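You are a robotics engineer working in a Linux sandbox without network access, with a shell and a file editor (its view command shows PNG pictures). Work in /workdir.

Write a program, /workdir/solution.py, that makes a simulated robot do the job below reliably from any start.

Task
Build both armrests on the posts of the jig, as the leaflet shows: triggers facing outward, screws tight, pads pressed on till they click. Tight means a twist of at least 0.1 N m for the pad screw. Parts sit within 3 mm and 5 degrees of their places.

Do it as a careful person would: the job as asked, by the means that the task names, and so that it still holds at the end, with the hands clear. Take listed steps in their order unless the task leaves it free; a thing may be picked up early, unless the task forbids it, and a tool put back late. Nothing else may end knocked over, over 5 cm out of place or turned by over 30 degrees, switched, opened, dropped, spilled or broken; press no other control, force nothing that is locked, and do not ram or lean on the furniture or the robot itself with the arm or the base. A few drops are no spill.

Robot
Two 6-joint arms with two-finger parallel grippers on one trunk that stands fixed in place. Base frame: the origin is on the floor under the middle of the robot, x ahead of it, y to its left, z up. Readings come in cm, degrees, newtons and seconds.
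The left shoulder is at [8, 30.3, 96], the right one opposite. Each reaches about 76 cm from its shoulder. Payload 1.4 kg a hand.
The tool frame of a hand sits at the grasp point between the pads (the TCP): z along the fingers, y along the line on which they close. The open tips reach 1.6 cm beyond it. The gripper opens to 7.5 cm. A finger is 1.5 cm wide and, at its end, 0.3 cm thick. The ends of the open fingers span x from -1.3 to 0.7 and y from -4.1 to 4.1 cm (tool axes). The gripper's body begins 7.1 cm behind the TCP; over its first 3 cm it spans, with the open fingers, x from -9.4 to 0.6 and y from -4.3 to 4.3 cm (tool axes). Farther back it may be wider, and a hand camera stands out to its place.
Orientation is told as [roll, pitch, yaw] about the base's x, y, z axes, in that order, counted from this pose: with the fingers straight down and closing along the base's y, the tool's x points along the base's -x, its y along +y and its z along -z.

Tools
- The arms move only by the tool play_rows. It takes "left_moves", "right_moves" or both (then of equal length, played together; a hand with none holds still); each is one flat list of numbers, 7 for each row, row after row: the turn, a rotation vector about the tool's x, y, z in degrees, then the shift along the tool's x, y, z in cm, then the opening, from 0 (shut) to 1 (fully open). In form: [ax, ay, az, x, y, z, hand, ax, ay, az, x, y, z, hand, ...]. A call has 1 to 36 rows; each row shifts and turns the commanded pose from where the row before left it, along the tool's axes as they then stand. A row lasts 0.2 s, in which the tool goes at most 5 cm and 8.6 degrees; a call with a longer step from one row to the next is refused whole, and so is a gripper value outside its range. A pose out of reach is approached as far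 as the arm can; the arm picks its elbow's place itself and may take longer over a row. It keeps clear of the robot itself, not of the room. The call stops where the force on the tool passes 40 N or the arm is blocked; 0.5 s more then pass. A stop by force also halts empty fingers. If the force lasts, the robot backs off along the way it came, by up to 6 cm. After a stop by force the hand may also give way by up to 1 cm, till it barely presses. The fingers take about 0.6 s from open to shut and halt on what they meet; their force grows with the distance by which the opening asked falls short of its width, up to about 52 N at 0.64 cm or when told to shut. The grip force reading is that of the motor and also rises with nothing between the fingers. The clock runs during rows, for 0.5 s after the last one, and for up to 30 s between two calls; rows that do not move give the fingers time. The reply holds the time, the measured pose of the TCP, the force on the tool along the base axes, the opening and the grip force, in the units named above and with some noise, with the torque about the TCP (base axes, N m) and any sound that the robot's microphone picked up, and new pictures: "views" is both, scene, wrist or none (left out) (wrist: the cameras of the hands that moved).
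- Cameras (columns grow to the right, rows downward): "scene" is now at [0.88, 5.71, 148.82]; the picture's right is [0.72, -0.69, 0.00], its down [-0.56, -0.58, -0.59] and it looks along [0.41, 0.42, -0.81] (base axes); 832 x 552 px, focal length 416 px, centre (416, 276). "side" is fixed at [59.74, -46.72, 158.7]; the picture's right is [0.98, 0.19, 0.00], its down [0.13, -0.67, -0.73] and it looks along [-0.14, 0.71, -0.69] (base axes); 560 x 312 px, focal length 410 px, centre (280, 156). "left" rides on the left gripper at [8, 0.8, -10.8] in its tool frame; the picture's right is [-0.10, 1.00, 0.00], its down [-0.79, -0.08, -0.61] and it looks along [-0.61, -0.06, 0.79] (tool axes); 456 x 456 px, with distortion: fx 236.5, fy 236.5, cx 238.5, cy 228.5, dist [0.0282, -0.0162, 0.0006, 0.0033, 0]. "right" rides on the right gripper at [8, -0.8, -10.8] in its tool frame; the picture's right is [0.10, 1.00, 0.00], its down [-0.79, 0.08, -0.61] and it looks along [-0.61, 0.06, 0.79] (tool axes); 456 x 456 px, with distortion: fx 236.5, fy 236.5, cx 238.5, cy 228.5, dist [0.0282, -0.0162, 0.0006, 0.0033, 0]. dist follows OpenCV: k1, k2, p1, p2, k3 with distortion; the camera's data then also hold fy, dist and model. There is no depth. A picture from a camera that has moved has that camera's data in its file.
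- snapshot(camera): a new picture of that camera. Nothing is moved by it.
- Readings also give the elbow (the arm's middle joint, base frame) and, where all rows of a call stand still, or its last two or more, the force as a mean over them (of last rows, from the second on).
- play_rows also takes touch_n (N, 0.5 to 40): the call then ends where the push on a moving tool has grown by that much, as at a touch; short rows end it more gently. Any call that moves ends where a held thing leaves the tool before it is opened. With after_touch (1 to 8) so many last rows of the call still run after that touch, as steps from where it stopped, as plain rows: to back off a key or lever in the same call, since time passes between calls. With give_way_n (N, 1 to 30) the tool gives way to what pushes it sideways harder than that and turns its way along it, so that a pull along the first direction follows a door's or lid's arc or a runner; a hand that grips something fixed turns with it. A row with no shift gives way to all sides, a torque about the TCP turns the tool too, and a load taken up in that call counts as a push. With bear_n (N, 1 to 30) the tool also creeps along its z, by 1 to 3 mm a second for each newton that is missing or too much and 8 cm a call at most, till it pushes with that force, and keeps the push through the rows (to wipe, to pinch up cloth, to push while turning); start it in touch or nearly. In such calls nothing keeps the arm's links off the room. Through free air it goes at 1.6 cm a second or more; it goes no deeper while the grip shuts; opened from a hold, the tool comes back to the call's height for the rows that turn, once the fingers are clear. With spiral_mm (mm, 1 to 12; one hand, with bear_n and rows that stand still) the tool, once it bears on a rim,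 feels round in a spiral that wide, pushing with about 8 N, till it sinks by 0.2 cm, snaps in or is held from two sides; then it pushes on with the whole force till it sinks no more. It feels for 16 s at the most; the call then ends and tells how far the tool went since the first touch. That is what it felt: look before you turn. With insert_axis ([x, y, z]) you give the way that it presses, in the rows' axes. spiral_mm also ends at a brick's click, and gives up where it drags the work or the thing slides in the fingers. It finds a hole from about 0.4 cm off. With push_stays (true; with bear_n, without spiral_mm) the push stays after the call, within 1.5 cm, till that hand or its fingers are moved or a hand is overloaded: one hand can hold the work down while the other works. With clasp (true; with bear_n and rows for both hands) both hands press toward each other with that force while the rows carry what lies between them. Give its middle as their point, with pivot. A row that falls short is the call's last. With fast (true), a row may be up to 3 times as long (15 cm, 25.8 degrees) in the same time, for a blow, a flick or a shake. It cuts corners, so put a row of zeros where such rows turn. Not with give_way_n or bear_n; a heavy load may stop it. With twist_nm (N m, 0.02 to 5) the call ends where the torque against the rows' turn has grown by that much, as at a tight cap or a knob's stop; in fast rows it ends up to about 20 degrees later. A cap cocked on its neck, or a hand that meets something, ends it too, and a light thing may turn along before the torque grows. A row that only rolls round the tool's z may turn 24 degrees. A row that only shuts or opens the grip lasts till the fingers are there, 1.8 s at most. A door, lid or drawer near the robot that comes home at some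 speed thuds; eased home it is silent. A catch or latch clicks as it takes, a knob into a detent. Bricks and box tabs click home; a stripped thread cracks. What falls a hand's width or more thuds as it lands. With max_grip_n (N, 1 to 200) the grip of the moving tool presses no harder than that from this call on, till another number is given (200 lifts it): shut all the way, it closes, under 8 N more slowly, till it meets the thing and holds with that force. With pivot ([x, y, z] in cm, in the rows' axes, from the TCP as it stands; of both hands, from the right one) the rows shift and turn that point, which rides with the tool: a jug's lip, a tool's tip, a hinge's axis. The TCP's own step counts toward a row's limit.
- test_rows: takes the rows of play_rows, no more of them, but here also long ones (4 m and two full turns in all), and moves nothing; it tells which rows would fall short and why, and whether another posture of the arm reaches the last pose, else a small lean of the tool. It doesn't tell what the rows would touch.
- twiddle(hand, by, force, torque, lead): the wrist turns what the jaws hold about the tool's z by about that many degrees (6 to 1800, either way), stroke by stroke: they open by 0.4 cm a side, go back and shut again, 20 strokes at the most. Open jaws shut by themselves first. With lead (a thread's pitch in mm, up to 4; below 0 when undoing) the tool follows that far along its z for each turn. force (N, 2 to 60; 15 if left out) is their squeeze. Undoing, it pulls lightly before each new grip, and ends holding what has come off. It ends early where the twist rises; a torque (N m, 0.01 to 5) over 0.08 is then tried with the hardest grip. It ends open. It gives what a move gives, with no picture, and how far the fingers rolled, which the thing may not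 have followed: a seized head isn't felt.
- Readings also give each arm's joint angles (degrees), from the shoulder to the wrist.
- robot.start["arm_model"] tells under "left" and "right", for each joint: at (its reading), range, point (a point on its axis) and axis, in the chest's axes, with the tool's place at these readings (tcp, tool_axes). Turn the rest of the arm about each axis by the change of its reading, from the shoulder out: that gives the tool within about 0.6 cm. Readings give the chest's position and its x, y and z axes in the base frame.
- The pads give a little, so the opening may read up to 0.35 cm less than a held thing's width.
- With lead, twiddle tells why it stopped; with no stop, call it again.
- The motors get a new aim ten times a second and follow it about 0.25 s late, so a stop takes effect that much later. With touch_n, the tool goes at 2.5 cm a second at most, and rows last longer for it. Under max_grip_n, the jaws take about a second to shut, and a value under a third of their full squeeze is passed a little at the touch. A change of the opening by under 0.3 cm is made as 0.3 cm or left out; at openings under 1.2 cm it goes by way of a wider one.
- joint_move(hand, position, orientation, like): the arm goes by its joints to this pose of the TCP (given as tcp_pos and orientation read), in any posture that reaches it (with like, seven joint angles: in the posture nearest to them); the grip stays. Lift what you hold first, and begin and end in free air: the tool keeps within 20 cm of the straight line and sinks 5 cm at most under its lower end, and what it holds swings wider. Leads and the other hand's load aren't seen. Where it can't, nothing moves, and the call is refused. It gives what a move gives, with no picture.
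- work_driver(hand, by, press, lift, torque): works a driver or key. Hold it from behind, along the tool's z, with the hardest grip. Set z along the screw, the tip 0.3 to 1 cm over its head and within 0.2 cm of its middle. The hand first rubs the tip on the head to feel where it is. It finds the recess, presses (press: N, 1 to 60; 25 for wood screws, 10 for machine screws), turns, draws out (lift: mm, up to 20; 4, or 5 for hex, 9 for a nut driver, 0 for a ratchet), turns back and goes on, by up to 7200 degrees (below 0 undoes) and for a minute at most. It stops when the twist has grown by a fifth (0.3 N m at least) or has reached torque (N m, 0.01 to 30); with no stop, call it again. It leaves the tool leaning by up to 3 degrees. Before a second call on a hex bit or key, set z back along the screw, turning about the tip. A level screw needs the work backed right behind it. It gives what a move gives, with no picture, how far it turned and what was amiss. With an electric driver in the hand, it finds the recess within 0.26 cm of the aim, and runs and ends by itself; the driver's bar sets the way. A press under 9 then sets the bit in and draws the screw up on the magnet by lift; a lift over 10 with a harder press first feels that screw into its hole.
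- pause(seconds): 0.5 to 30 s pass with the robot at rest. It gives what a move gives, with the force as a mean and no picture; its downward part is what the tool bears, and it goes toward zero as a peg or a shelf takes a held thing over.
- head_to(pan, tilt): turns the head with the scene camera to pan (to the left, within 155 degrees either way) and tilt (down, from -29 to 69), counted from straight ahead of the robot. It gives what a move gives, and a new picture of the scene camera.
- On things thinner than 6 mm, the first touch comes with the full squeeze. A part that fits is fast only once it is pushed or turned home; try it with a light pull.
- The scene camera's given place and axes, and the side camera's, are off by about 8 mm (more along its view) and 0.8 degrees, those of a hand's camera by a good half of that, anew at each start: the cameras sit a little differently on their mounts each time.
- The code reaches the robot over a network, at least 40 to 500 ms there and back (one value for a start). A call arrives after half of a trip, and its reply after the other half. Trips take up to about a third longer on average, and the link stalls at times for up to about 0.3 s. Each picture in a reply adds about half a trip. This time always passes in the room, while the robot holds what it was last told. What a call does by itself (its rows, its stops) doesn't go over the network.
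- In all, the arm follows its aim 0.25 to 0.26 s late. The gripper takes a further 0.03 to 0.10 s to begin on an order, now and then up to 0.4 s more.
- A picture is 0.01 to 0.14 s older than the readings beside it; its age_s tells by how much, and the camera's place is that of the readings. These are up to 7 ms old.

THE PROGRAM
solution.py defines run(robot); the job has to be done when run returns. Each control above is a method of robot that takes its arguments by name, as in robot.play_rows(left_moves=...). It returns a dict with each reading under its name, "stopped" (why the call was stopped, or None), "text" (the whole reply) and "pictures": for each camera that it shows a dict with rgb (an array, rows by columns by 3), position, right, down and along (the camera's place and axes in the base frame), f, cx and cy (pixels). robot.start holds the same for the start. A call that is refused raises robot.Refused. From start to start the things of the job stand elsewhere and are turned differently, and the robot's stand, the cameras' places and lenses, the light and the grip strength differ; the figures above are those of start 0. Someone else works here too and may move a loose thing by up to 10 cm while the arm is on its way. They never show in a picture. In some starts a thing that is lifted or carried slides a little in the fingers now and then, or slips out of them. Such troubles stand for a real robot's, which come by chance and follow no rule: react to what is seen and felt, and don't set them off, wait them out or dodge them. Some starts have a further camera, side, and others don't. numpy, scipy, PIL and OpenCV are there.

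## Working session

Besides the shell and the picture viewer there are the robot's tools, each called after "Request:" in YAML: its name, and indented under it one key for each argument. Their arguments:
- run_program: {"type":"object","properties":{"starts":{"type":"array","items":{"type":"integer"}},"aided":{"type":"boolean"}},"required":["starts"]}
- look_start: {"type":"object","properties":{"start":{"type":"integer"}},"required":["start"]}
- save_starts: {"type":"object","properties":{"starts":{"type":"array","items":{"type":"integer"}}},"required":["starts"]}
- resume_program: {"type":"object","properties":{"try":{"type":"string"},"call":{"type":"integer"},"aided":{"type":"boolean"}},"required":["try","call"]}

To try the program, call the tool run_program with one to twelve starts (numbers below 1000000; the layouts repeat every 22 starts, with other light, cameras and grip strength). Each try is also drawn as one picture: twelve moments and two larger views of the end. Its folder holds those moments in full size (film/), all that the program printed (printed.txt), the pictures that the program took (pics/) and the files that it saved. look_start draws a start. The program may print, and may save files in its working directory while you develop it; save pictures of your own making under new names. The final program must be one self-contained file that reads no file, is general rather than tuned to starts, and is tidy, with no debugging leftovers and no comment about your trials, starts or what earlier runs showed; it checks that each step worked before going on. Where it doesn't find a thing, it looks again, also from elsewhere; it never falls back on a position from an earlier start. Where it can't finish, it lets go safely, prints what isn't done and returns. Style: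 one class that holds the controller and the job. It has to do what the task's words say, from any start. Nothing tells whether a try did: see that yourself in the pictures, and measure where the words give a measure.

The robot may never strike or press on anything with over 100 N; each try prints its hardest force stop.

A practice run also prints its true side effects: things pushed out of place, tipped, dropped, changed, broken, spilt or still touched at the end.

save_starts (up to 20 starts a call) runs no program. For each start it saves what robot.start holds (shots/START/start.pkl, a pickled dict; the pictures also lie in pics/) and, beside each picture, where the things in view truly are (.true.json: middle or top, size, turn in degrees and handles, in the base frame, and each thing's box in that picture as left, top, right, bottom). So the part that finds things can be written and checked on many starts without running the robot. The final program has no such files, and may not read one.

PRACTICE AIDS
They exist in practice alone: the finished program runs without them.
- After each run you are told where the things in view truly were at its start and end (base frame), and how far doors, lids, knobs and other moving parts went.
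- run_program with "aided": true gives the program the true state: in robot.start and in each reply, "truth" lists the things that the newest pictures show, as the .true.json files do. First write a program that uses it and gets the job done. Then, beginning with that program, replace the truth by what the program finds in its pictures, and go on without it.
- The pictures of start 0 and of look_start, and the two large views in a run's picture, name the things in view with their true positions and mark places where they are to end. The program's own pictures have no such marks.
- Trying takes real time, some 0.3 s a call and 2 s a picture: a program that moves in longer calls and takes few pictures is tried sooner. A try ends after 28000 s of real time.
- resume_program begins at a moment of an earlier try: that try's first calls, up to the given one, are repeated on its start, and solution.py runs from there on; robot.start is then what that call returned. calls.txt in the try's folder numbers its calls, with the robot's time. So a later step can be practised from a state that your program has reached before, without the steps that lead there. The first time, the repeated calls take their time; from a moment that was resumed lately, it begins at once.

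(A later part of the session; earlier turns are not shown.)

```bash
cd /workdir && cat full.py; cat > x15.py <<'E'
from devb import *
def run(robot):
    D=Dev(robot);D.things=[];arm=D.arms['left'];rng=np.random.default_rng(1);out=[]
    safe=shift(38,40,90)@FINGERS_DOWN
    D.drive(arm,[inverse(arm,safe)],shake=False)
    here=forward(arm.nominal,arm.aim)
    t0=time.time()
    while len(out)<900 and time.time()-t0<420:
        x,y=rng.uniform(10,32),rng.uniform(0,62)
        outw=np.degrees(np.arctan2(y-30,x-6))
        T=shift(x,y,rng.uniform(76,92))@rot(Z,outw+rng.uniform(-25,25))@rot(Y,rng.uniform(-45,50))@rot(X,rng.uniform(-30,30))@FINGERS_DOWN@rot(Z,rng.uniform(-110,110))
        q=inverse(arm.nominal,T)
        if joint_room(q)<3: continue
        gap=box_gap(place_beads(T,BULK),[shift(4,0,-60)],[np.array([20.7,38,41])])
        if not -2<gap<5: continue
        way=np.array([1,0,0.]) if y<36 else np.array([.8,.6,0])
        P=shift(*(8*way))@T;qp=inverse(arm.nominal,P)
        if joint_room(qp)<2: continue
        poses=np.concatenate([forward(arm.nominal,np.linspace(arm.aim,qp,4)),[T]])
        st=to_step(inv(poses[:-1])@poses[1:])
        op=float(rng.choice([1,.3]))
        try: r=robot.test_rows(left_moves=[float(v) for s in st for v in (*s[3:],*s[:3],op)])
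        except robot.Refused as e: print('refused',e);continue
        out.append((T,P,q,op,gap,r['text']))
        if len(out)<8: print(round(float(gap),2),r['text'])
    pickle.dump(out,open('body.pkl','wb'));print(len(out))
E
printf "import sys;sys.path.insert(0,'/workdir')\nfrom x15 import run\n" > solution.py
```

```text
from devb import *
import json
def run(robot):
    state=None
    if robot.start['time_s']>1:
        state=json.load(open('/workdir/resume.json'))
        if isinstance(state,list): state=min(state,key=lambda f:abs(pickle.load(open(f,'rb')).get('when',0)-robot.start['time_s']))
    D=Dev(robot,state)
    try: D.build();D.note('DONE' if not D.to_do() else 'GAVEUP')
    except Halt: D.note('HALTED')
    except Exception: D.note('FAILED',traceback.format_exc()[-700:])
    finally: D.save()
```

Request:
run_program:
  starts: [18]
  aided: true

```text
start 18: the program ran to its end; ended at 182 s after 901 calls; force stops 0; side effects: none; picture: runs/061_start18/film.png
truly, at the start (base frame, cm): arm column middle [42.8, 54.7, 78.2], turned -59.0 degrees; height trigger middle [27.1, 40.0, 74.8], turned 83.0 degrees; trigger spring middle [24.6, 48.5, 74.9], turned -162.0 degrees; pad plate middle [35.4, 57.8, 74.5], turned -49.0 degrees; arm column middle [61.9, 29.3, 78.2], turned -139.0 degrees; height trigger middle [51.9, 12.4, 74.8], turned 131.0 degrees; trigger spring middle [51.4, 21.3, 74.9], turned -9.0 degrees; pad plate middle [67.9, 17.9, 74.5], turned -40.0 degrees; arm pad middle [19.0, 68.9, 75.4], turned 148.0 degrees; pad screw middle [20.8, 33.7, 74.4], turned 34.0 degrees; pad screw middle [52.1, 6.1, 74.4], turned 134.0 degrees; arm pad middle [64.1, -0.5, 75.4], turned -57.0 degrees; electric cross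 screwdriver middle [69.8, 36.2, 89.9], turned -45.0 degrees
truly, at the end (base frame, cm): arm column middle [42.8, 54.7, 78.2], turned -59.0 degrees; height trigger middle [27.1, 40.0, 74.8], turned 83.0 degrees; trigger spring middle [24.6, 48.5, 74.9], turned -162.0 degrees; pad plate middle [35.4, 57.8, 74.5], turned -49.0 degrees; arm column middle [61.9, 29.3, 78.2], turned -139.0 degrees; height trigger middle [51.9, 12.4, 74.8], turned 131.0 degrees; trigger spring middle [51.4, 21.3, 74.9], turned -9.0 degrees; pad plate middle [67.9, 17.9, 74.5], turned -40.0 degrees; arm pad middle [19.0, 68.9, 75.4], turned 148.0 degrees; pad screw middle [20.8, 33.7, 74.4], turned 34.0 degrees; pad screw middle [52.1, 6.1, 74.4], turned 134.0 degrees; arm pad middle [64.1, -0.5, 75.4], turned -57.0 degrees; electric cross screwdriver middle [69.8, 36.2, 89.9], turned -45.0 degrees; leaflet middle [49.6, 74.4, 87.3], turned -41.0 degrees; cross screwdriver middle [75.8, 30.2, 84.1], turned -45.0 degrees
-1.53 left hand would fall short: row 4 (row 4: the arm would meet the robot's body; short by 4.9 cm and 0.0 degrees; no clear posture reaches the last pose from here; it does with the tool turned by [-3.0, 14.0, -3.0] degrees about the base axes)
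3.75 every row is in reach
2.69 every row is in reach
4.02 every row is in reach
-1.06 every row is in reach
2.71 every row is in reach
-0.34 left hand would fall short: row 4 (row 4: the arm would meet the robot's body; short by 1.6 cm and 0.0 degrees; no clear posture reaches the last pose from here)
900
```

```bash
cd /workdir && cat > body_fit.py <<'E'
from off2 import *
import re
O=pickle.load(open('runs/061_start18/body.pkl','rb'))
nom=Record(side=1,base=shift(6,30,96))
keep=[o for o in O if 'every row' in o[5] or ('row 4 (' in o[5] and 'row 3' not in o[5] and 'row 2' not in o[5] and 'body' in o[5])]
print(len(keep),sum('every' in o[5] for o in keep))
from collections import Counter
print(Counter(re.sub(r'[-\d.]+','#',o[5])[:90] for o in O).most_common(6))
T=np.array([o[0] for o in keep]);bad=np.array(['every' not in o[5] for o in keep]);gap=np.array([o[4] for o in keep]);op=np.array([o[3] for o in keep])
for lo in np.arange(-2,5,.5):
    m=(gap>=lo)&(gap<lo+.5);print(lo,m.sum(),bad[m].sum(),end=' | ')
print()
B=place_beads(T,BULK)
for k in np.argsort(-gap*bad)[:25]:
    g=box_gap(B[k][:,None],[shift(4,0,-60)],[np.array([20.7,38,41])]);j=g.argmin()
    print('%.1f'%gap[k],op[k],fmt(BULK[j]),fmt(B[k][j,:3]),fmt(keep[k][2]),re.findall(r'short by ([\d.]+)',keep[k][5]))
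E
python3 body_fit.py
```

```text
894 741
[('every row is in reach', 741), ("left hand would fall short: row # (row #: the arm would meet the robot's body; short by # ", 153), ("left hand would fall short: row #, # (row #: the arm would meet the robot's body; short by", 6)]
-2.0 70 28 | -1.5 64 28 | -1.0 67 22 | -0.5 68 13 | 0.0 79 8 | 0.5 69 10 | 1.0 64 9 | 1.5 55 8 | 2.0 62 9 | 2.5 69 4 | 3.0 59 4 | 3.5 64 2 | 4.0 54 7 | 4.5 50 1 | 
5.0 0.3 [0.70 4.10 1.60 0.00] [11 43 84] [-62 30 118 69 107 70] ['0.7']
4.5 1.0 [0.70 -4.10 1.60 0.00] [13 42 82] [-47 21 127 56 91 -68] ['2.5']
4.4 1.0 [0.70 -4.10 1.60 0.00] [16 42 85] [-51 29 112 70 89 -42] ['0.5']
4.3 0.3 [-9.40 -6.00 -5.10 0.00] [21 40 80] [-49 13 153 8.14 96 -79] ['1.7']
4.2 0.3 [0.70 -6.00 -5.10 0.00] [15 42 87] [-34 17 136 42 108 -60] ['1.6']
4.2 0.3 [0.70 -6.00 -5.10 0.00] [14 42 92] [-54 12 127 59 94 -50] ['1.7']
4.1 1.0 [0.70 -6.00 -5.10 0.00] [9.46 42 82] [-67 0.87 158 11 89 -63] ['3.1']
4.1 1.0 [0.70 4.10 1.60 0.00] [21 36 82] [-62 39 123 66 73 93] ['3.4']
3.9 0.3 [0.70 -6.00 -5.10 0.00] [14 42 88] [-61 8.62 135 45 88 -42] ['1.8']
3.7 1.0 [8.70 -0.60 -12 1.90] [12 44 85] [-87 12 150 -8.46 68 12] ['2.3']
3.4 0.3 [0.70 6.00 -5.10 0.00] [20 38 83] [-44 11 144 28 95 90] ['1.3']
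3.2 1.0 [8.70 0.60 -12 1.90] [22 36 89] [-44 34 125 52 109 46] ['1.7']
3.2 1.0 [0.70 4.10 1.60 0.00] [14 41 86] [-72 31 115 74 68 12] ['2.9']
3.2 1.0 [8.70 -0.60 -12 1.90] [13 43 85] [-70 9.12 149 -7.45 57 -2.58] ['2.2']
2.7 0.3 [-3.00 -3.40 -7.90 1.10] [20 39 90] [-25 15 136 51 93 -89] ['1.7']
2.6 0.3 [0.70 -6.00 -5.10 0.00] [11 41 84] [-74 5.46 149 29 78 -54] ['5.0']
2.6 1.0 [0.70 6.00 -5.10 0.00] [15 41 92] [-63 1.73 134 55 88 70] ['2.2']
2.5 0.3 [0.70 6.00 -5.10 0.00] [15 41 92] [-72 -15 142 55 94 102] ['1.9']
2.4 1.0 [8.70 -0.60 -12 1.90] [9.51 42 87] [-85 6.38 149 3.19 71 2.05] ['2.3']
2.4 0.3 [0.70 6.00 -5.10 0.00] [17 40 85] [-66 15 141 33 70 60] ['2.1']
2.4 1.0 [0.70 -4.10 1.60 0.00] [19 37 86] [-54 15 126 62 72 -29] ['0.9']
2.3 0.3 [0.70 4.10 1.60 0.00] [10 40 76] [-83 49 120 53 73 20] ['0.6']
2.3 0.3 [8.70 -0.60 -12 1.90] [17 42 81] [-37 13 156 -27 82 -19] ['0.9']
2.3 1.0 [8.70 -0.60 -12 1.90] [4.05 42 91] [-61 -0.43 153 16 101 -34] ['1.4']
2.2 0.3 [8.70 0.60 -12 1.90] [18 42 97] [-84 8.10 140 46 77 52] ['4.3']
```

```bash
cd /workdir && cat >> body_fit.py <<'E'
print('---')
res=[]
HB=np.array([place_beads(t,np.vstack([hand_beads(7.5*o)[:2*len(FINGER)],GRIPPER])) for t,o in zip(T,op)])
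for nm,S in (('bulk',B),('exact',HB)):
  res=[]
  for xf in np.arange(13,18.1,.5):
    for ys in np.arange(38,48,.5):
      for zt in (88,92,96,101):
        g=box_gap(S,[shift(30-xf,0,-(zt-40))],[np.array([30,ys,40])])
        for r in (0,1,2):
            res.append((int(((g>r)&bad).sum()*3+((g<=r)&~bad).sum()),int(((g>r)&bad).sum()),int(((g<=r)&~bad).sum()),float(xf),float(ys),zt,r))
  print(nm,sorted(res)[:6])
E
python3 body_fit.py | sed -n '/^---/,$p'
```

```text
---
bulk [(84, 5, 69, 16.5, 44.0, 88, 0), (84, 6, 66, 16.5, 43.5, 88, 0), (86, 4, 74, 16.5, 44.5, 88, 0), (91, 12, 55, 16.0, 44.5, 88, 0), (94, 11, 61, 16.5, 43.0, 88, 0), (95, 4, 83, 16.5, 45.0, 88, 0)]
exact [(158, 8, 134, 17.5, 45.0, 88, 0), (160, 10, 130, 17.5, 44.5, 88, 0), (161, 12, 125, 17.5, 44.0, 88, 0), (162, 7, 141, 17.5, 45.5, 88, 0), (162, 23, 93, 16.5, 45.5, 88, 0), (162, 25, 87, 16.5, 45.0, 88, 0)]
```

```bash
cd /workdir && cat >> body_fit.py <<'E'
print('===')
res=[]
for xf in np.arange(15,18.1,.25):
    for ys in np.arange(42,46.1,.5):
      for zt in (80,82,84,86,88,90):
        g=box_gap(B,[shift(30-xf,0,-(zt-40))],[np.array([30,ys,40])]);r=0
        res.append((int(((g>r)&bad).sum()*3+((g<=r)&~bad).sum()),int(((g>r)&bad).sum()),int(((g<=r)&~bad).sum()),float(xf),float(ys),zt))
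print(sorted(res)[:8])
_,_,_,xf,ys,zt=min(res)
g=box_gap(B,[shift(30-xf,0,-(zt-40))],[np.array([30,ys,40])])
for k in np.where((g>0)&bad)[0]:
    gg=box_gap(B[k][:,None],[shift(30-xf,0,-(zt-40))],[np.array([30,ys,40])]);j=gg.argmin()
    print('%.1f %.1f'%(g[k],gap[k]),op[k],fmt(BULK[j]),fmt(B[k][j,:3]),fmt(keep[k][2]),re.findall(r'short by ([\d.]+)',keep[k][5]))
E
python3 body_fit.py | sed -n '/^===/,$p'
```

```text
===
[(84, 5, 69, 16.5, 44.0, 88), (84, 6, 66, 16.5, 43.5, 88), (86, 4, 74, 16.5, 44.5, 88), (90, 10, 60, 16.25, 44.0, 88), (91, 11, 58, 16.25, 43.5, 88), (91, 12, 55, 16.0, 44.5, 88), (91, 17, 40, 16.5, 45.0, 86), (92, 9, 65, 16.25, 44.5, 88)]
3.1 -1.8 0.3 [0.70 -4.10 1.60 0.00] [20 25 88] [4.53 -21 139 57 91 -2.50] ['1.7']
0.0 -1.9 0.3 [0.70 6.00 -5.10 0.00] [13 40 88] [-63 -28 158 29 72 40] ['1.2']
0.3 1.5 0.3 [0.70 -4.10 1.60 0.00] [12 44 83] [-48 -17 151 37 93 -76] ['2.6']
0.3 3.4 0.3 [-5.80 3.40 -7.90 1.10] [18 44 86] [-44 11 144 28 95 90] ['1.3']
2.0 -1.4 1.0 [0.70 -4.10 1.60 0.00] [16 44 90] [-73 -23 137 55 87 -0.16] ['0.4']
```

```bash
cd /workdir && python3 - <<'E'
from ed import *
sub('src/c_motion.py',"box_gap(commanded, [shift(4, 0, -60)], [np.array([20.7, 38, 41])]))","box_gap(commanded, *TRUNK))")
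sub('src/a_geo.py',"\n\ndef hand_beads(opening):","TRUNK = [shift(4, 0, -60)] * 2, np.array([[20.7, 38, 41], [20.7, 45, 28.5]])\n\n\ndef hand_beads(opening):")
E
grep -n -B3 -A4 "^TRUNK" src/a_geo.py; awk '($1>=36 && $1<=75)' runs/060_start14/notes.txt | grep -vE "truth|CHECK" | cut -c1-200
```

```text
38 stock [54 -26] [('pla', 54, -26, 0.74)]
38 clutter 0.15 1.40
38 GATHER screw [66 13] 4.48
41 stock [65 13] [('scr', 66, 13, 0.67)]
41 MOVE screw [66 13] left 6.76 None True [16 70 53 17 93 4.59] [62 37 120 -17 91 1.59]
42 pre-grasp [0.88 0.88] [0.24 0.02 0.01] [0.06 -0.00 0.05 -0.00 -0.00 0.02]
44   settle [0.14 -0.19 -0.65 0.01 0.15 -0.22] [17 70 51 19 95 6.55]
45   settle [0.09 -0.02 0.02 0.23 0.35 0.11] [17 70 53 17 95 6.44]
46   settle [0.02 -0.01 -0.06 0.30 0.60 0.10] [17 70 53 17 95 6.44]
47 !! stopped stopped in row 1 (left hand): the held thing left the tool; the commanded pose is now the measured one []
47 gripped [0.03 -0.00 0.05 -0.23 0.63 0.06] 0.00 26.10
48 TROUBLE the screw is not in the fingers
55 stock [49 1.24] [('pad', 54, 49, 0.7), ('pad', 39, -38, 0.57), ('col', 53, 31, 0.42), ('col', 56, -17, 0.47), ('pla', 56, 21, 0.41), ('pla', 54, -26, 0.74), ('tri', 41, 19, 0.59), ('tri', 42, -18, 
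56 stock [41 -27] [('pad', 39, -38, 0.71), ('pla', 54, -26, 0.74), ('tri', 42, -18, 0.67), ('spr', 40, -27, 0.73)]
58 stock [56 21] [('scr', 61, 12, 0.61)]
59 stock [56 21] [('pla', 56, 21, 0.76), ('scr', 61, 12, 0.61)]
59 clutter 0.05 6.60
61 stock [54 -26] [('pla', 54, -26, 0.79)]
61 clutter 0.21 1.50
63 stock [57 21] [('pla', 56, 21, 0.77), ('scr', 61, 12, 0.61)]
63 clutter 0.09 6.40
64 stock [53 31] [('col', 53, 31, 0.42), ('pla', 56, 21, 0.77)]
64 MOVE column [53 31] left 2.06 (-1, 'column') False [-12 32 113 -1.57 56 -36] [44 51 69 21 120 32]
65 pre-grasp [0.90] [0.06 0.03 0.01] [0.06 -0.00 0.05 0.09 -0.32 -0.10]
67   settle [0.19 0.08 -0.52 -0.03 -0.04 -0.04] [-12 31 113 0.14 57 -36]
68   settle [0.01 0.01 -0.06 -0.14 -0.13 0.05] [-12 32 113 -0.45 57 -36]
69 gripped [0.05 0.00 0.03 -0.00 -0.19 -0.07] 3.76 51.40
74 measured [185 0.91 157 0.89 0.00 0.00 48 0.56] [-0.02 0.03 0.03 0.21 0.11 -0.20] [0.15 -0.06 0.09 0.09 0.05 0.25] [0.10 0.04 0.16 0.08 -0.06 0.42] None
75   settle [-0.00 -0.08 -0.46 0.18 0.26 0.13] [43 48 59 34 120 32]Traceback (most recent call last):
  File "<stdin>", line 2, in <module>
  File "/workdir/ed.py", line 2, in sub
    p='/workdir/src/'+p;s=open(p).read();assert a in s,(p,a);open(p,'w').write(s.replace(a,b))
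                          ~~~~^^^
FileNotFoundError: [Errno 2] No such file or directory: '/workdir/src/src/c_motion.py'
```

```bash
cd /workdir && cat ed.py; python3 - <<'E'
from ed import *
sub('c_motion.py',"box_gap(commanded, [shift(4, 0, -60)], [np.array([20.7, 38, 41])]))","box_gap(commanded, *TRUNK))")
sub('a_geo.py',"\n\ndef hand_beads(opening):","TRUNK = [shift(4, 0, -60)] * 2, np.array([[20.7, 38, 41], [20.7, 45, 28.5]])\n\n\ndef hand_beads(opening):")
from off2 import *
L=pickle.load(open('runs/060_start14/log.pkl','rb'))
for i in (0,41,42,55):
    print(i,[(t['centre'],t.get('yaw'),t.get('tilt')) for t in L[i][2].get('truth',[]) if t['name']=='pad screw'])
print([(t['name'],t['centre'],t.get('yaw')) for t in L[0][2]['truth'] if 'screw' not in t['name']])
E
grep -n -B2 -A3 "^TRUNK" src/a_geo.py; cat mo.py | head -20; python3 mo.py 2 460 060_14:42 
```

```text
def sub(p,a,b):
    p='/workdir/src/'+p;s=open(p).read();assert a in s,(p,a);open(p,'w').write(s.replace(a,b))
def between(p,a,b,new):
    p='/workdir/src/'+p;s=open(p).read();i=s.index(a);j=s.index(b,i) if b else len(s);open(p,'w').write(s[:i]+new+s[j:])
0 [([66.5, 13.4, 74.4], -91.0, 78), ([43.6, 14.0, 74.4], 78.0, 78), ([38.6, -12.0, 74.4], -152.0, 78)]
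41 [([66.5, 13.4, 74.4], -91.0, 78), ([53.2, -26.9, 75.1], 69.0, 43), ([38.6, -12.0, 74.4], -152.0, 78)]
42 [([66.5, 13.4, 74.4], -91.0, 78), ([53.2, -26.9, 75.1], 69.0, 43)]
55 [([63.0, 12.8, 74.4], 137.0, 78), ([53.2, -26.9, 75.1], 69.0, 43)]
[('arm column', [54.2, 31.7, 78.2], -125.0), ('height trigger', [42.3, 20.0, 74.8], -30.0), ('trigger spring', [31.6, 13.2, 74.9], 105.0), ('pad plate', [57.7, 21.4, 74.5], -102.0), ('arm column', [57.4, -16.2, 78.2], 69.0), ('height trigger', [43.8, -16.8, 74.8], 89.0), ('trigger spring', [41.7, -26.1, 74.9], -49.0), ('pad plate', [54.7, -25.4, 74.5], -86.0), ('arm pad', [55.8, 49.9, 75.4], -115.0), ('arm pad', [40.0, -36.8, 75.4], 82.0), ('short gas lift', [36.6, 76.5, 84.1], -90.0), ('edge strip', [54.1, -44.0, 74.4], -90.0), ('back slat', [55.6, -49.0, 75.4], 0.0)]
173-ARM = [beads([0, 0, 8], [0, 0, 26.4], 4, 4.8), beads([-5, 0, 4], [-6, 0, 24.5], 5, 4.6),
174-       np.vstack([beads([0, 0, 4], [0, 0, 7.4], 2, 4.5), beads([-4.5, 0, 7.4], [-7.4, 0, 7.4], 2, 4.2), [-3, 0, 3, 4]])]
175:TRUNK = [shift(4, 0, -60)] * 2, np.array([[20.7, 38, 41], [20.7, 45, 28.5]])
176-
177-
178-def hand_beads(opening):
import sys,glob,cv2
from vis0 import tile
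# mo.py cols size run:call ...
F=[f for a in sys.argv[3:] for f in sorted(glob.glob('runs/%s/o%03d_*.jpg'%(a.split(':')[0].replace('_','_start'),int(a.split(':')[1]))))]
tile([cv2.resize(cv2.imread(f),(int(sys.argv[2]),)*2,interpolation=cv2.INTER_AREA) for f in F],int(sys.argv[1]),labels=[f.split('/')[1][9:]+' '+f.split('/')[-1][1:-4] for f in F])
import shutil;shutil.copy('v/a.png','v/b.png')
```

View /workdir/v/b.png

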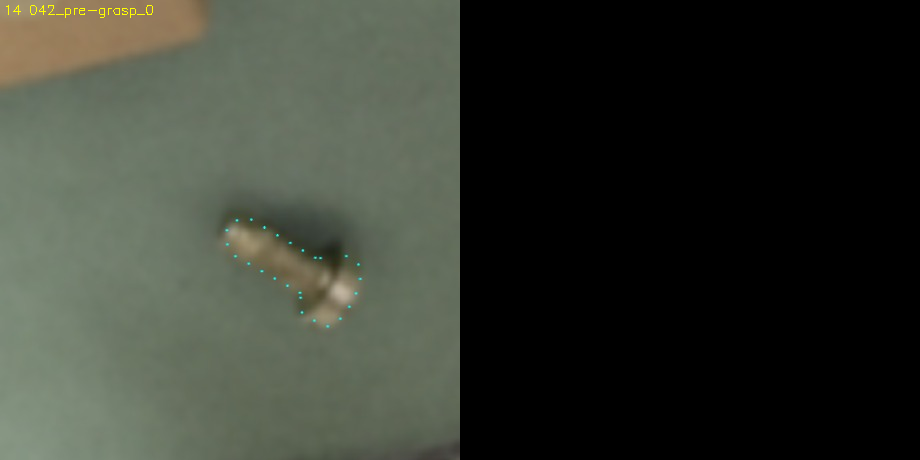

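```bash
cd /workdir && cat > tw.py <<'E'
from off2 import *
from multiprocessing import Pool
import re
nom={h:Record(side=s,base=shift(6,30*s,96)) for h,s in SIDES.items()}
def one(run):
    try: L=pickle.load(open(run+'/log.pkl','rb'));N=open(run+'/notes.txt').read().split('\n')
    except Exception: return []
    out=[]
    for j,l in enumerate(N):
        m=re.match(r'(\d+) MOVE screw \[(\S+) (\S+)\] (\w+) \S+ (None|\(.*\)) (True|False)',l)
        if not m: continue
        rest=[]
        for x in N[j+1:]:
            if ' MOVE ' in x: break
            rest.append(x)
        g=[x for x in rest if ' gripped' in x];pg=[x for x in rest if 'pre-grasp' in x]
        if not g: continue
        i=int(g[0].split()[0]);ip=int(pg[0].split()[0]);h=m[4]
        T=forward(nom[h],L[i-1][3][h]['q']);tr=[t for t in L[ip][2].get('truth',[]) if t['name']=='pad screw' and norm(np.array(t['centre'][:2])-T[:2,3])<4]
        if not tr: continue
        t=tr[0];ax=np.array([np.cos(np.radians(t['yaw'])),np.sin(np.radians(t['yaw'])),0]);tw=np.degrees(np.arcsin(min(1,abs(ax@T[:3,1]))))
        tro=[x for x in rest if 'TROUBLE' in x and 'fingers' in x];w=L[i][3][h]['width'];w2=L[i+1][3][h]['width'] if i+1<len(L) else 0
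        out.append((round(tw),t['tilt'],run[5:].replace('_start','_'),i,m[6],w,w2,round(np.degrees(np.arccos(-T[2,2]))),int(tro[0].split()[0])-i if tro else -1))
    return out
if __name__=='__main__':
    runs=[r for r in sorted(glob.glob('runs/0[56]*')) if int(r[5:8])>=52]
    A=sorted(sum(Pool(4).map(one,runs),[]));print(len(A))
    s=[a for a in A if a[0]<8];print('straight',len(s),[a for a in s if a[-1]>=0])
    for a in A:
        if a[0]>=8: print(*a)
E
timeout 550 python3 tw.py
```

```text
175
straight 5 [(0, 77, '054_3', 412, 'False', 0.0, 0.0, 15, 1)]
9 78 054_1 433 True 0.99 0.99 45 -1
12 78 060_15 51 True 0.99 0.99 25 -1
16 77 060_7 67 True 0.99 0.99 40 -1
21 78 060_18 81 True 0.98 0.98 39 -1
23 78 056_22 517 True 0.93 0.93 21 -1
27 78 056_22 80 True 0.3 0.3 30 -1
27 180 060_17 507 True 0.32 0.32 37 -1
31 77 053_7 55 True 0.99 0.99 35 -1
33 77 056_7 44 True 0.99 0.99 30 -1
45 78 060_21 457 False 1.0 0.97 36 -1
46 78 054_11 393 False 0.96 0.96 26 -1
46 78 054_8 562 False 0.96 0.96 12 -1
46 78 060_20 467 False 0.96 0.96 21 -1
47 78 056_22 488 False 0.96 0.96 16 -1
47 78 060_26 775 False 0.96 0.96 15 -1
48 78 053_1 927 False 0.97 0.97 24 -1
48 78 054_11 471 False 0.96 0.96 37 -1
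48 78 054_13 464 False 0.96 0.96 30 -1
48 78 060_17 492 False 0.97 0.97 6 -1
48 78 060_21 434 False 0.95 0.95 18 -1
48 78 060_7 647 False 0.99 0.99 36 -1
49 78 054_1 389 False 0.97 0.97 30 -1
49 78 054_11 416 False 0.96 0.96 29 -1
49 78 054_13 417 False 0.97 0.97 33 -1
49 78 054_8 509 False 0.96 0.96 24 -1
49 78 054_8 641 False 0.96 0.96 36 -1
49 78 060_14 391 False 0.95 0.95 17 -1
49 78 060_14 418 False 0.95 0.95 35 -1
49 78 060_15 826 False 0.96 0.96 36 -1
49 78 060_19 571 False 0.95 0.95 30 -1
49 78 060_20 431 False 0.96 0.96 36 -1
49 78 060_26 407 False 0.96 0.96 27 -1
49 78 060_26 860 False 0.96 0.96 9 -1
49 78 060_7 581 False 0.97 0.97 25 -1
50 78 053_1 510 False 0.96 0.96 32 -1
50 78 054_16 446 False 0.95 0.95 31 -1
50 78 054_6 535 False 0.07 0.07 23 1
50 78 054_8 443 False 0.96 0.96 36 -1
50 78 056_14 403 False 0.95 0.95 17 -1
50 78 056_15 723 False 0.96 0.96 12 -1
50 78 056_15 778 False 0.96 0.96 36 -1
50 78 056_21 609 False 0.95 0.95 24 -1
50 78 056_21 623 False 0.95 0.95 9 -1
50 78 056_21 694 False 0.95 0.95 36 -1
50 78 056_21 727 False 0.97 0.97 36 -1
50 78 056_22 663 False 0.96 0.96 33 -1
50 78 056_32 446 False 0.97 0.97 9 -1
50 78 056_32 476 False 0.97 0.97 36 -1
50 78 060_15 734 False 0.96 0.96 0 -1
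50 78 060_17 611 False 0.97 0.97 24 -1
50 78 060_21 420 False 0.95 0.95 24 -1
50 78 060_21 516 False 0.97 0.95 36 -1
50 78 060_26 439 False 1.0 0.96 33 -1
50 78 060_7 557 False 0.95 0.95 9 -1
50 78 060_7 601 False 0.95 0.95 37 -1
51 78 053_12 579 False 0.95 0.95 36 -1
51 78 053_7 722 False 0.95 0.95 24 -1
51 78 054_1 406 False 0.97 0.97 36 -1
51 78 054_1 457 False 0.98 0.97 36 -1
51 78 054_16 405 False 0.95 0.95 14 -1
51 78 054_16 500 False 0.97 0.97 16 -1
51 78 054_6 491 False 0.96 0.96 36 -1
51 78 054_6 620 False 0.96 0.96 18 -1
51 78 054_9 503 False 0.95 0.95 17 -1
51 78 054_9 536 True 0.31 0.31 45 -1
51 78 054_9 577 False 0.99 0.99 36 -1
51 78 054_9 616 False 0.99 0.99 24 -1
51 78 056_14 372 False 0.95 0.95 35 -1
51 78 056_15 490 False 0.96 0.96 9 -1
51 78 056_21 648 False 0.97 0.95 36 -1
51 78 056_22 531 False 0.96 0.96 24 -1
51 78 056_22 628 False 0.96 0.96 24 -1
51 78 056_32 430 False 0.97 0.97 18 -1
51 78 056_32 546 False 0.97 0.97 32 -1
51 78 056_32 604 False 0.97 0.97 35 -1
51 78 060_15 771 False 0.96 0.96 7 -1
51 78 060_17 624 False 0.97 0.97 36 -1
51 78 060_21 1078 False 0.97 0.97 37 -1
51 78 060_26 387 False 0.96 0.96 0 -1
51 78 060_7 501 False 0.97 0.97 33 -1
52 78 053_1 540 False 0.99 0.99 33 -1
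52 78 053_1 948 False 0.97 0.97 36 -1
52 78 053_12 495 False 0.95 0.95 21 -1
52 78 053_12 534 False 0.95 0.95 12 -1
52 78 053_7 638 False 0.95 0.95 33 -1
52 78 053_7 682 False 0.97 0.97 21 -1
52 78 054_1 360 False 0.96 0.96 35 -1
52 78 054_1 484 False 0.96 0.96 29 -1
52 78 054_10 512 False 0.98 0.98 25 -1
52 78 054_13 478 False 0.95 0.95 42 -1
52 78 054_16 537 False 0.97 0.95 36 -1
52 78 054_5 39 False 0.96 0.96 16 -1
52 78 054_5 415 False 0.96 0.96 18 -1
52 78 054_8 526 False 0.96 0.96 12 -1
52 78 056_14 461 False 0.99 0.99 36 -1
52 78 056_15 649 False 0.96 0.96 37 -1
52 78 056_21 57 False 0.95 0.95 36 -1
52 78 056_21 820 False 0.95 0.95 27 -1
52 78 056_22 501 False 0.96 0.96 9 -1
52 78 056_32 416 False 0.97 0.97 18 -1
52 78 056_32 786 False 0.97 0.97 9 -1
52 78 056_32 808 False 0.97 0.97 37 -1
52 78 056_7 462 False 0.97 0.95 30 -1
52 78 056_7 511 False 0.95 0.95 33 -1
52 78 060_12 484 False 0.95 0.95 13 -1
52 78 060_12 506 False 0.95 0.95 36 -1
52 78 060_12 562 False 0.95 0.95 36 2
52 78 060_15 862 False 0.99 0.99 36 -1
52 78 060_20 512 False 0.96 0.96 36 -1
52 78 060_21 134 False 0.95 0.95 36 -1
52 78 060_21 720 False 0.95 0.95 15 -1
52 78 060_26 374 False 0.96 0.96 6 -1
53 78 053_12 667 False 0.95 0.95 15 -1
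53 78 053_7 596 False 0.97 0.95 30 -1
53 78 054_11 662 False 0.96 0.96 24 -1
53 78 056_22 690 False 0.96 0.96 18 -1
53 78 056_7 587 False 0.95 0.95 35 -1
53 78 060_17 397 False 0.97 0.97 12 -1
53 78 060_17 412 False 0.97 0.97 26 -1
53 78 060_19 641 False 0.95 0.95 24 -1
53 78 060_19 658 False 0.95 0.95 26 -1
53 78 060_20 528 False 0.96 0.96 26 -1
53 78 060_21 895 False 0.95 0.95 36 -1
53 78 060_26 821 False 1.0 0.96 36 -1
54 78 054_16 461 False 0.95 0.95 37 -1
54 78 056_15 503 True 1.77 1.77 35 -1
54 78 056_21 43 False 0.95 0.95 30 -1
54 78 060_12 424 False 0.97 0.97 3 -1
54 78 060_15 710 True 1.74 1.74 35 -1
54 78 060_17 589 False 0.97 0.97 18 -1
54 78 060_20 482 False 0.96 0.96 30 -1
54 78 060_20 564 False 0.99 0.96 36 -1
55 78 060_12 438 False 0.95 0.95 16 -1
55 78 060_17 522 False 0.97 0.97 36 -1
56 78 056_32 769 True 0.31 0.31 50 -1
56 78 060_19 601 False 0.95 0.95 26 -1
56 78 060_19 729 False 0.95 0.95 37 -1
63 180 060_12 471 True 0.35 0.35 38 -1
72 78 054_9 487 False 0.95 0.95 24 -1
73 180 053_12 521 True 0.35 0.35 38 -1
74 78 054_16 578 False 0.99 0.99 37 -1
75 78 060_12 630 False 0.97 0.97 36 -1
76 78 056_7 628 False 0.99 0.99 37 -1
77 78 053_1 984 False 0.98 0.97 36 -1
77 78 054_13 493 False 0.98 0.98 9 -1
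77 78 060_12 582 False 0.97 0.97 33 -1
78 78 053_12 619 False 0.97 0.97 30 -1
78 78 056_15 529 False 0.99 0.96 36 -1
78 78 060_12 540 False 0.97 0.97 24 -1
78 78 060_14 477 False 0.97 0.97 26 -1
79 78 053_1 907 False 0.97 0.97 32 -1
79 78 053_12 557 False 0.97 0.97 24 -1
79 78 054_6 555 True 0.0 0.0 41 1
79 78 056_7 563 False 0.99 0.99 12 -1
79 78 060_14 457 False 0.99 0.99 24 -1
80 78 054_13 517 False 0.98 0.97 24 -1
80 78 056_18 74 True 0.35 0.35 45 -1
81 78 060_21 93 True 0.99 0.99 30 -1
82 78 060_14 47 True 0.0 0.0 40 1
83 78 054_11 451 True 0.99 0.99 34 -1
83 78 056_14 49 True 0.0 0.0 40 1
85 78 054_6 589 False 0.96 0.96 17 -1
86 78 054_10 65 True 0.64 0.29 20 -1
86 78 056_15 627 False 0.96 0.96 6 -1
86 78 056_15 747 False 0.96 0.96 35 -1
87 78 056_32 50 True 0.97 0.97 29 -1
88 78 054_6 571 False 0.96 0.96 3 -1
88 78 060_15 750 False 0.96 0.96 37 -1
88 78 060_15 791 False 0.96 0.96 24 -1
89 77 054_5 536 False 0.99 0.96 36 -1
```

```bash
cd /workdir && grep -E "MOVE screw|TROUBLE|INSERTED screw" runs/060_start21/notes.txt | cut -c1-150 | head -24; ./hv.sh 060_start21 505 725 | cut -c1-200 | head -24
```

```text
88 MOVE screw [65 21] left 5.46 None True [10 63 62 26 94 8.00] [-22 17 148 -15 87 -5.08]
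128 MOVE screw [66 17] left 5.55 None False [13 65 60 19 94 5.90] [-23 14 153 -1.89 123 64]
415 MOVE screw [28 36] left 6.31 None False [-8.37 41 114 48 95 -11] [-34 29 139 26 70 55]
429 MOVE screw [47 -8.45] right 6.24 None False [27 49 86 33 76 -47] [66 58 70 35 86 -9.39]
443 MOVE screw [28 33] left 3.10 (1, -3.6) False [29 37 135 30 119 -51] [5.75 31 97 9.79 88 -2.20]
499 INSERTED screw 0.58 [0.07 0.62]
502 MOVE screw [27 17] left 3.28 (-1, 3.6) False [59 47 113 48 114 -39] [23 39 84 16 99 10]
713 INSERTED screw 0.67 [0.16 0.63]
715 MOVE screw [36 42] left 3.80 (1, 3.6) False [-26 47 97 50 85 17] [11 15 139 -36 101 5.81]
877 TROUBLE the screw does not go in
889 MOVE screw [28 46] left 3.59 (1, 3.6) False [-55 52 101 58 71 28] [6.91 18 117 3.46 88 -1.65]
1053 TROUBLE the screw does not go in
1064 MOVE screw [28 38] left 3.19 (-1, -3.6) False [-18 54 98 64 91 -1.38] [27 26 105 8.75 102 14]
1117 INSERTED screw 0.80 [0.24 0.69]
1119 TROUBLE no grasp brings the screw to its place
1122 TROUBLE no grasp brings the screw to its place
1125 TROUBLE no grasp brings the screw to its place
516 gripped [-.14 .01 .00 .27 -.14 -.12] .97 32.60; 
525 [.33 .26 2.02] [1.04 -2.23 -.32]; 531 [-.07 .07 1.81] [.34 -.27 .33]; 537 [-.01 .24 1.87] [-.08 -.64 .27]; 543 [.08 .18 1.74] [-.14 -1.68 -.68]; 545 probed [.07 .22 1.36]; 
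552 [.03 .15 1.61] [-.42 -2.48 -.40]; 556 [.01 .15 1.67] [.06 -1.63 -1.09]; 562 [.02 .05 2.05] [-1.05 .14 -.48]; 566 [.06 .11 1.97] [-.63 .34 -2.16]; 571 probed [.10 .26 1.24]; 
579 [.04 .12 1.81] [.36 .69 -1.88]; 584 probed [.25 .30 1.18]; 
590 [-.08 .15 1.75] [.02 1.09 -.12]; 594 [.07 .06 1.92] [-.82 .14 -1.00]; 595 probed [.03 -.09 1.35]; 
601 [.13 .13 1.78] [-.91 .61 -2.34]; 603 probed [.16 .13 1.25]; 
610 [.05 .19 1.88] [-1.12 -.84 -2.13]; 613 [-.09 .06 1.86] [.51 -.52 -2.89]; 616 [-.03 .19 1.92] [-.00 -1.15 -1.98]; 617 probed [-.01 .16 1.37]; 
623 [.14 .10 1.85] [-.14 -1.15 -2.53]; 626 [.06 -.00 1.84] [.15 -.22 -1.93]; 630 probed [.08 .06 1.25]; 
634 [.10 .22 1.82] [-.06 -.06 -1.31]; 639 probed [.15 .30 1.18]; 
648 [-.06 .16 1.68] [.99 .40 -.16]; 654 [-.04 .08 1.72] [.09 .57 1.63]; 659 probed [.04 .24 1.18]; 
665 [.08 .03 1.93] [-.27 .55 .45]; 668 [.16 -.01 1.92] [.08 -1.04 -.49]; 670 probed [.14 .02 1.28]; 
676 [.05 .10 1.59] [-.38 -.29 .38]; 680 [.01 .23 1.71] [.36 -.32 -.03]; 682 probed [-.02 .15 1.36]; 
690 [-.04 -.04 2.04] [-.01 -.82 .33]; 696 [.04 .08 2.08] [-.74 -1.93 -.53]; 699 [-.08 -.09 1.36] [.77 -.50 -.92]; 703 [.03 .06 1.97] [-.69 -1.06 .34]; 707 probed [-.02 -.00 .88]; 
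709 down [-.01 .02 .84]; 
720 gripped [-.08 .00 -.10 -.29 -.20 .10] .95 28.80; 
```

```bash
cd /workdir && awk '$1>=572 && $1<=603' runs/060_start21/notes.txt | cut -c1-215; python3 mo.py 4 300 060_21:579 060_21:590 060_21:594 060_21:601 060_21:626 060_21:703
```

```text
575 measured [18 0.89 10 0.60 25 0.88 50 0.56] [-0.01 0.00 -0.01 0.05 0.12 0.02] [0.01 0.02 -0.01 -0.07 -0.06 -0.03] [0.32 -0.01 0.17 -0.04 -0.05 0.15] [-0.02 -0.04 -0.04 0.28 0.17 -0.19]
575   settle [-0.16 0.01 0.01 0.47 -1.00 2.40] [22 41 73 30 95 10]
576   settle [-0.08 -0.01 -0.06 0.27 -0.36 1.67] [22 41 74 29 96 11]
577   settle [0.00 -0.05 0.02 0.15 -0.54 1.71] [22 41 74 29 96 11]
579 measured [18 0.94 8.00 0.62 25 0.92 50 0.60] [0.00 -0.00 0.05 0.60 0.20 -0.09] [0.01 -0.05 0.03 0.05 -0.06 0.02] [-0.07 -0.02 -0.03 -0.06 -0.14 0.00] [-0.02 -0.05 -0.04 0.33 0.12 -0.15]
579 hover [0.04 0.12 1.81] [0.36 0.69 -1.88]
580   probe 0.97 0.52 0 [0.09 -0.03] 1.21
581   probe 0.97 0.54 0.20 [0.03 -0.03] 1.21
582   probe 0.97 0.53 0.40 [-0.00 -0.02] 1.21
583   probe 0.97 0.57 0.60 [-0.10 0.06] 1.21
584   probe 0.97 0.63 0.80 [-0.11 -0.03] 1.21
584 probed [0.25 0.30 1.18]
586   settle [-0.11 0.14 -0.07 -0.48 -0.44 1.96] [22 41 74 29 96 11]
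587   settle [0.10 -0.00 0.07 -0.40 -1.07 0.84] [22 41 74 30 97 12]
588   settle [-0.04 -0.03 0.02 -0.25 -0.74 0.18] [22 41 74 29 97 12]
590 measured [18 0.94 8.00 0.62 24 0.96 50 0.52] [0.01 -0.00 0.04 0.01 0.26 -0.08] [0.03 0.08 0.01 -0.02 0.02 -0.15] [-0.01 0.01 -0.03 -0.02 -0.13 -0.00] [-0.01 -0.06 -0.05 0.36 0.14 -0.17]
590 hover [-0.08 0.15 1.75] [0.02 1.09 -0.12]
590   settle [-0.06 -0.12 0.06 -0.21 -1.07 0.11] [22 41 74 29 97 12]
591   settle [0.06 -0.04 -0.01 0.05 -0.50 0.93] [22 40 75 28 97 12]
592   settle [0.04 -0.00 -0.04 0.15 -0.45 0.97] [22 40 75 28 97 12]
594 measured [18 0.94 8.00 0.50 24 0.92 49 0.57] [-0.02 0.00 0.05 -0.57 -0.08 0.03] [-0.05 -0.02 -0.03 0.02 -0.09 0.02] [-0.02 -0.01 0.02 0.02 0.02 0.02] [-0.01 -0.05 -0.04 0.28 0.16 -0.14]
594 hover [0.07 0.06 1.92] [-0.82 0.14 -1.00]
595   probe 1.08 0.57 0 [0.47 -0.09] 1.14
595 probed [0.03 -0.09 1.35]
597   settle [-0.07 -0.00 -0.03 0.80 -0.25 0.99] [22 40 75 28 97 12]
598   settle [0.07 -0.01 0.06 0.35 -0.55 2.05] [22 40 75 28 96 11]
599   settle [-0.02 -0.02 -0.00 0.26 -0.28 2.14] [22 40 75 28 96 10]
601 measured [18 0.94 8.00 0.75 26 0.96 50 0.54] [0.05 -0.01 0.03 -0.70 0.41 -0.14] [0.02 -0.01 0.00 -0.02 0.06 0.10] [0.01 0.01 -0.02 0.08 -0.03 0.04] [-0.01 -0.05 -0.04 0.20 0.14 -0.15]
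601 hover [0.13 0.13 1.78] [-0.91 0.61 -2.34]
602   probe 0.94 0.38 0 [-0.04 -0.03] 1.29
603   probe 0.94 0.52 0.20 [-0.28 -0.05] 1.29
603 probed [0.16 0.13 1.25]
```

View /workdir/v/b.png

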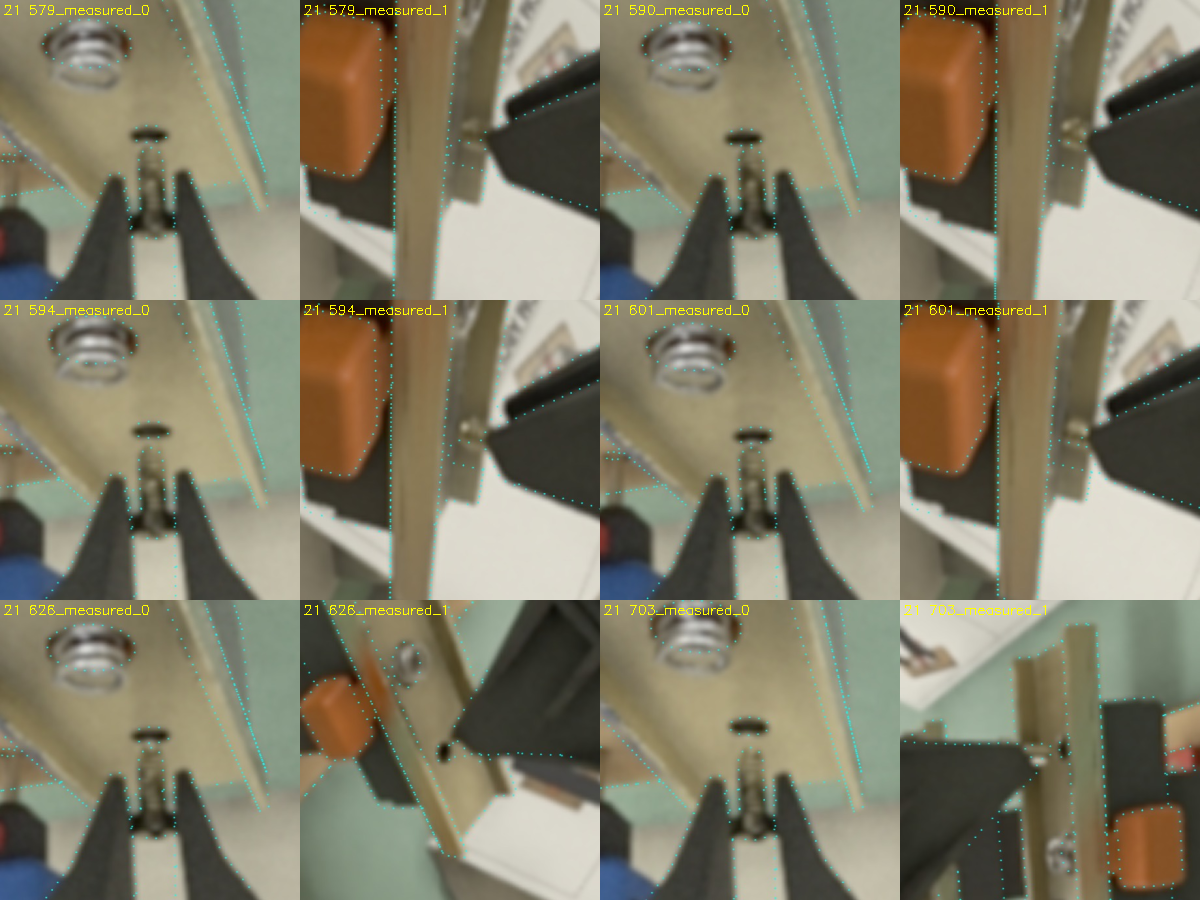

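```bash
cd /workdir && cat > scr_err.py <<'E'
from off2 import *
from multiprocessing import Pool
import re
def one(run):
    try: L=pickle.load(open(run+'/log.pkl','rb'));N=open(run+'/notes.txt').read().split('\n')
    except Exception: return []
    out=[];cur=None
    for l in N:
        m=re.match(r'(\d+) MOVE (\w+) \[.*?\] (\w+) \S+ (None|\((-?1), (.*?)\)) \w+ \[.*?\] (\[.*\])',l)
        if m:
            cur=None
            if m[2]=='screw' and m[4]!='None': cur=dict(run=run[5:].replace('_start','_'),i=int(m[1]),side=int(m[5]),hole=float(m[6]),q=m[7],arm=m[3],E=[],probes=0,A=[]);out.append(cur)
        if cur is None: continue
        if 'INSERTED' in l or 'TROUBLE' in l: cur=None;continue
        if ' probed' in l: cur['probes']+=1
        m=re.match(r'(\d+) hover \[(.*?)\] \[(.*?)\]',l)
        if m:
            i=int(m[1]);miss=np.array(m[2].split(),float);ang=np.array(m[3].split(),float)
            T=L[i][2].get('truth',[])+L[i-1][2].get('truth',[])
            S=[t for t in T if t['name']=='pad screw' and t['centre'][2]>86.7];C=[t for t in T if t['name']=='arm column' and t['centre'][2]>81]
            if not S or not C: continue
            s=S[0];c=min(C,key=lambda c:norm(np.array(c['centre'][:2])-s['centre'][:2]))
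            P=[t for t in T if t['name']=='pad plate' and t['centre'][2]>86 and norm(np.array(t['centre'][:2])-c['centre'][:2])<1]
            d=apply(rot(Z,-c['yaw']),np.array(s['centre'])-c['centre'])-[0,cur['hole'],85.7-81.7]
            cur['E'].append(miss-d);cur['A'].append((s.get('tilt',0),norm(ang[:2])))
            if P: cur['plate']=apply(rot(Z,-c['yaw']),np.array(P[0]['centre'])-c['centre'])[:2];cur['pyaw']=(P[0]['yaw']-c['yaw']+90)%180-90
    return out
if __name__=='__main__':
    runs=sorted(sum([glob.glob('runs/%s*'%a) for a in sys.argv[1:]],[]))
    for c in sum(Pool(4).map(one,runs),[]):
        if c['E']: print(c['run'],c['i'],c['arm'][0],c['side'],c['hole'],'P%d'%c['probes'],'n%d'%len(c['E']),fmt(np.mean(c['E'],0)),'tilt',fmt(np.mean(c['A'],0)),fmt(c.get('plate',np.zeros(0))),c.get('pyaw'),'pitch %d'%sum(map(float,c['q'][1:-1].split()[1:4])))
E
timeout 550 python3 scr_err.py 060 | sed -E 's/(-?)0\./\1./g'
```

```text
060_12 433 l 1 -3.6 P1 n4 [-.07 -.00 .11] tilt [.75 1.33] [.10 .00] .0 pitch 119
060_12 492 r -1 3.6 P1 n1 [-.05 .14 .01] tilt [1.00 .77] [.10 -.00] .0 pitch 137
060_12 568 r -1 -3.6 P1 n4 [-.05 .03 .06] tilt [2.00 1.87] [.10 -.10] .0 pitch 135
060_12 616 r 1 3.6 P1 n4 [.01 -.12 -.02] tilt [2.75 1.57] [.10 .00] .0 pitch 142
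060_14 384 r -1 3.6 P1 n2 [.02 .01 .17] tilt [1.00 .91] [.00 .00] .0 pitch 125
060_14 412 l 1 -3.6 P1 n2 [-.07 -.11 .02] tilt [1.00 .30] [-.00 .10] .0 pitch 140
060_14 471 l -1 -3.6 P1 n1 [.05 -.05 .01] tilt [.00 .42] [.00 .00] .0 pitch 138
060_15 744 l 1 -3.6 P1 n1 [-.03 -.05 .06] tilt [1.00 .18] [-.10 -.00] .0 pitch 143
060_15 781 r 1 3.6 P1 n2 [.01 .06 .06] tilt [2.50 .98] [-.10 -.10] .0 pitch 131
060_15 812 r -1 3.6 P1 n1 [.05 .01 .14] tilt [1.00 .51] [.00 .00] .0 pitch 140
060_15 848 r -1 -3.6 P1 n4 [-.12 .17 .04] tilt [1.25 1.71] [.10 -.00] .0 pitch 140
060_17 405 r -1 3.6 P4 n11 [.06 -.13 .09] tilt [2.82 .77] [.00 .00] .0 pitch 130
060_17 517 r -1 -3.6 P3 n9 [-.02 -.02 .08] tilt [2.67 1.53] [.00 .10] -1.0 pitch 139
060_17 583 r 1 -3.6 P1 n1 [.02 .03 .04] tilt [1.00 .37] [-.00 .10] .0 pitch 127
060_17 619 l 1 3.6 P2 n4 [-.02 .02 .10] tilt [1.00 .61] [.10 .10] .0 pitch 141
060_19 566 r -1 3.6 P1 n1 [-.17 .16 .05] tilt [1.00 1.18] [.10 -.00] .0 pitch 134
060_19 588 l 1 -3.6 P1 n4 [.02 -.05 .10] tilt [1.25 1.28] [-.10 -.00] .0 pitch 131
060_19 669 r -1 -3.6 P1 n4 [-.05 .06 .02] tilt [1.25 .62] [-.10 .00] 1.0 pitch 138
060_19 715 r 1 3.6 P1 n3 [.06 .03 .12] tilt [.67 .76] [.00 .00] 1.0 pitch 143
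060_20 417 r -1 3.6 P1 n4 [.03 -.02 .10] tilt [1.00 .66] [.00 .00] .0 pitch 138
060_20 477 r -1 -3.6 P1 n1 [.05 -.06 .08] tilt [.00 .76] [.00 .00] .0 pitch 132
060_20 522 l 1 -3.6 P1 n2 [-.12 -.10 .03] tilt [1.50 .68] [.10 .10] .0 pitch 132
060_20 549 r 1 3.6 P1 n3 [.07 .04 .13] tilt [4.33 1.08] [-.00 .10] 2.0 pitch 142
060_21 443 l 1 -3.6 P2 n6 [-.00 -.08 .02] tilt [1.83 1.26] [.30 -.10] -3.0 pitch 137
060_21 502 l -1 3.6 P12 n28 [.10 .34 -.07] tilt [4.54 1.04] [.00 .10] -1.0 pitch 139
060_21 715 l 1 3.6 P14 n27 [-.04 .01 .07] tilt [1.37 .98] [.30 -.10] -2.0 pitch 118
060_21 889 l 1 3.6 P14 n25 [-.05 .01 .08] tilt [2.52 1.05] [.30 -.10] -2.0 pitch 138
060_21 1064 l -1 -3.6 P2 n5 [.05 .03 .05] tilt [1.80 1.53] [.00 .10] .0 pitch 139
060_26 425 l 1 -3.6 P14 n39 [-.12 -.47 -.09] tilt [8.13 1.35] [-.10 -.20] .0 pitch 136
060_26 770 l 1 -3.6 P1 n4 [-.05 .06 .19] tilt [1.50 1.34] [-.10 -.20] .0 pitch 119
060_26 807 l 1 3.6 P1 n4 [-.09 -.13 .05] tilt [1.75 1.86] [.00 -.20] 1.0 pitch 141
060_26 853 l -1 3.6 P1 n3 [.10 -.08 .14] tilt [1.33 .57] [.00 .00] .0 pitch 115
060_7 450 l 1 -3.6 P1 n2 [-.04 -.05 .01] tilt [2.00 .52] [.00 .00] .0 pitch 135
060_7 590 r -1 3.6 P1 n4 [-.01 .07 .07] tilt [1.25 1.37] [.10 -.00] .0 pitch 138
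060_7 633 r -1 -3.6 P1 n2 [.04 .04 .06] tilt [1.00 .30] [.00 .00] -1.0 pitch 138
```

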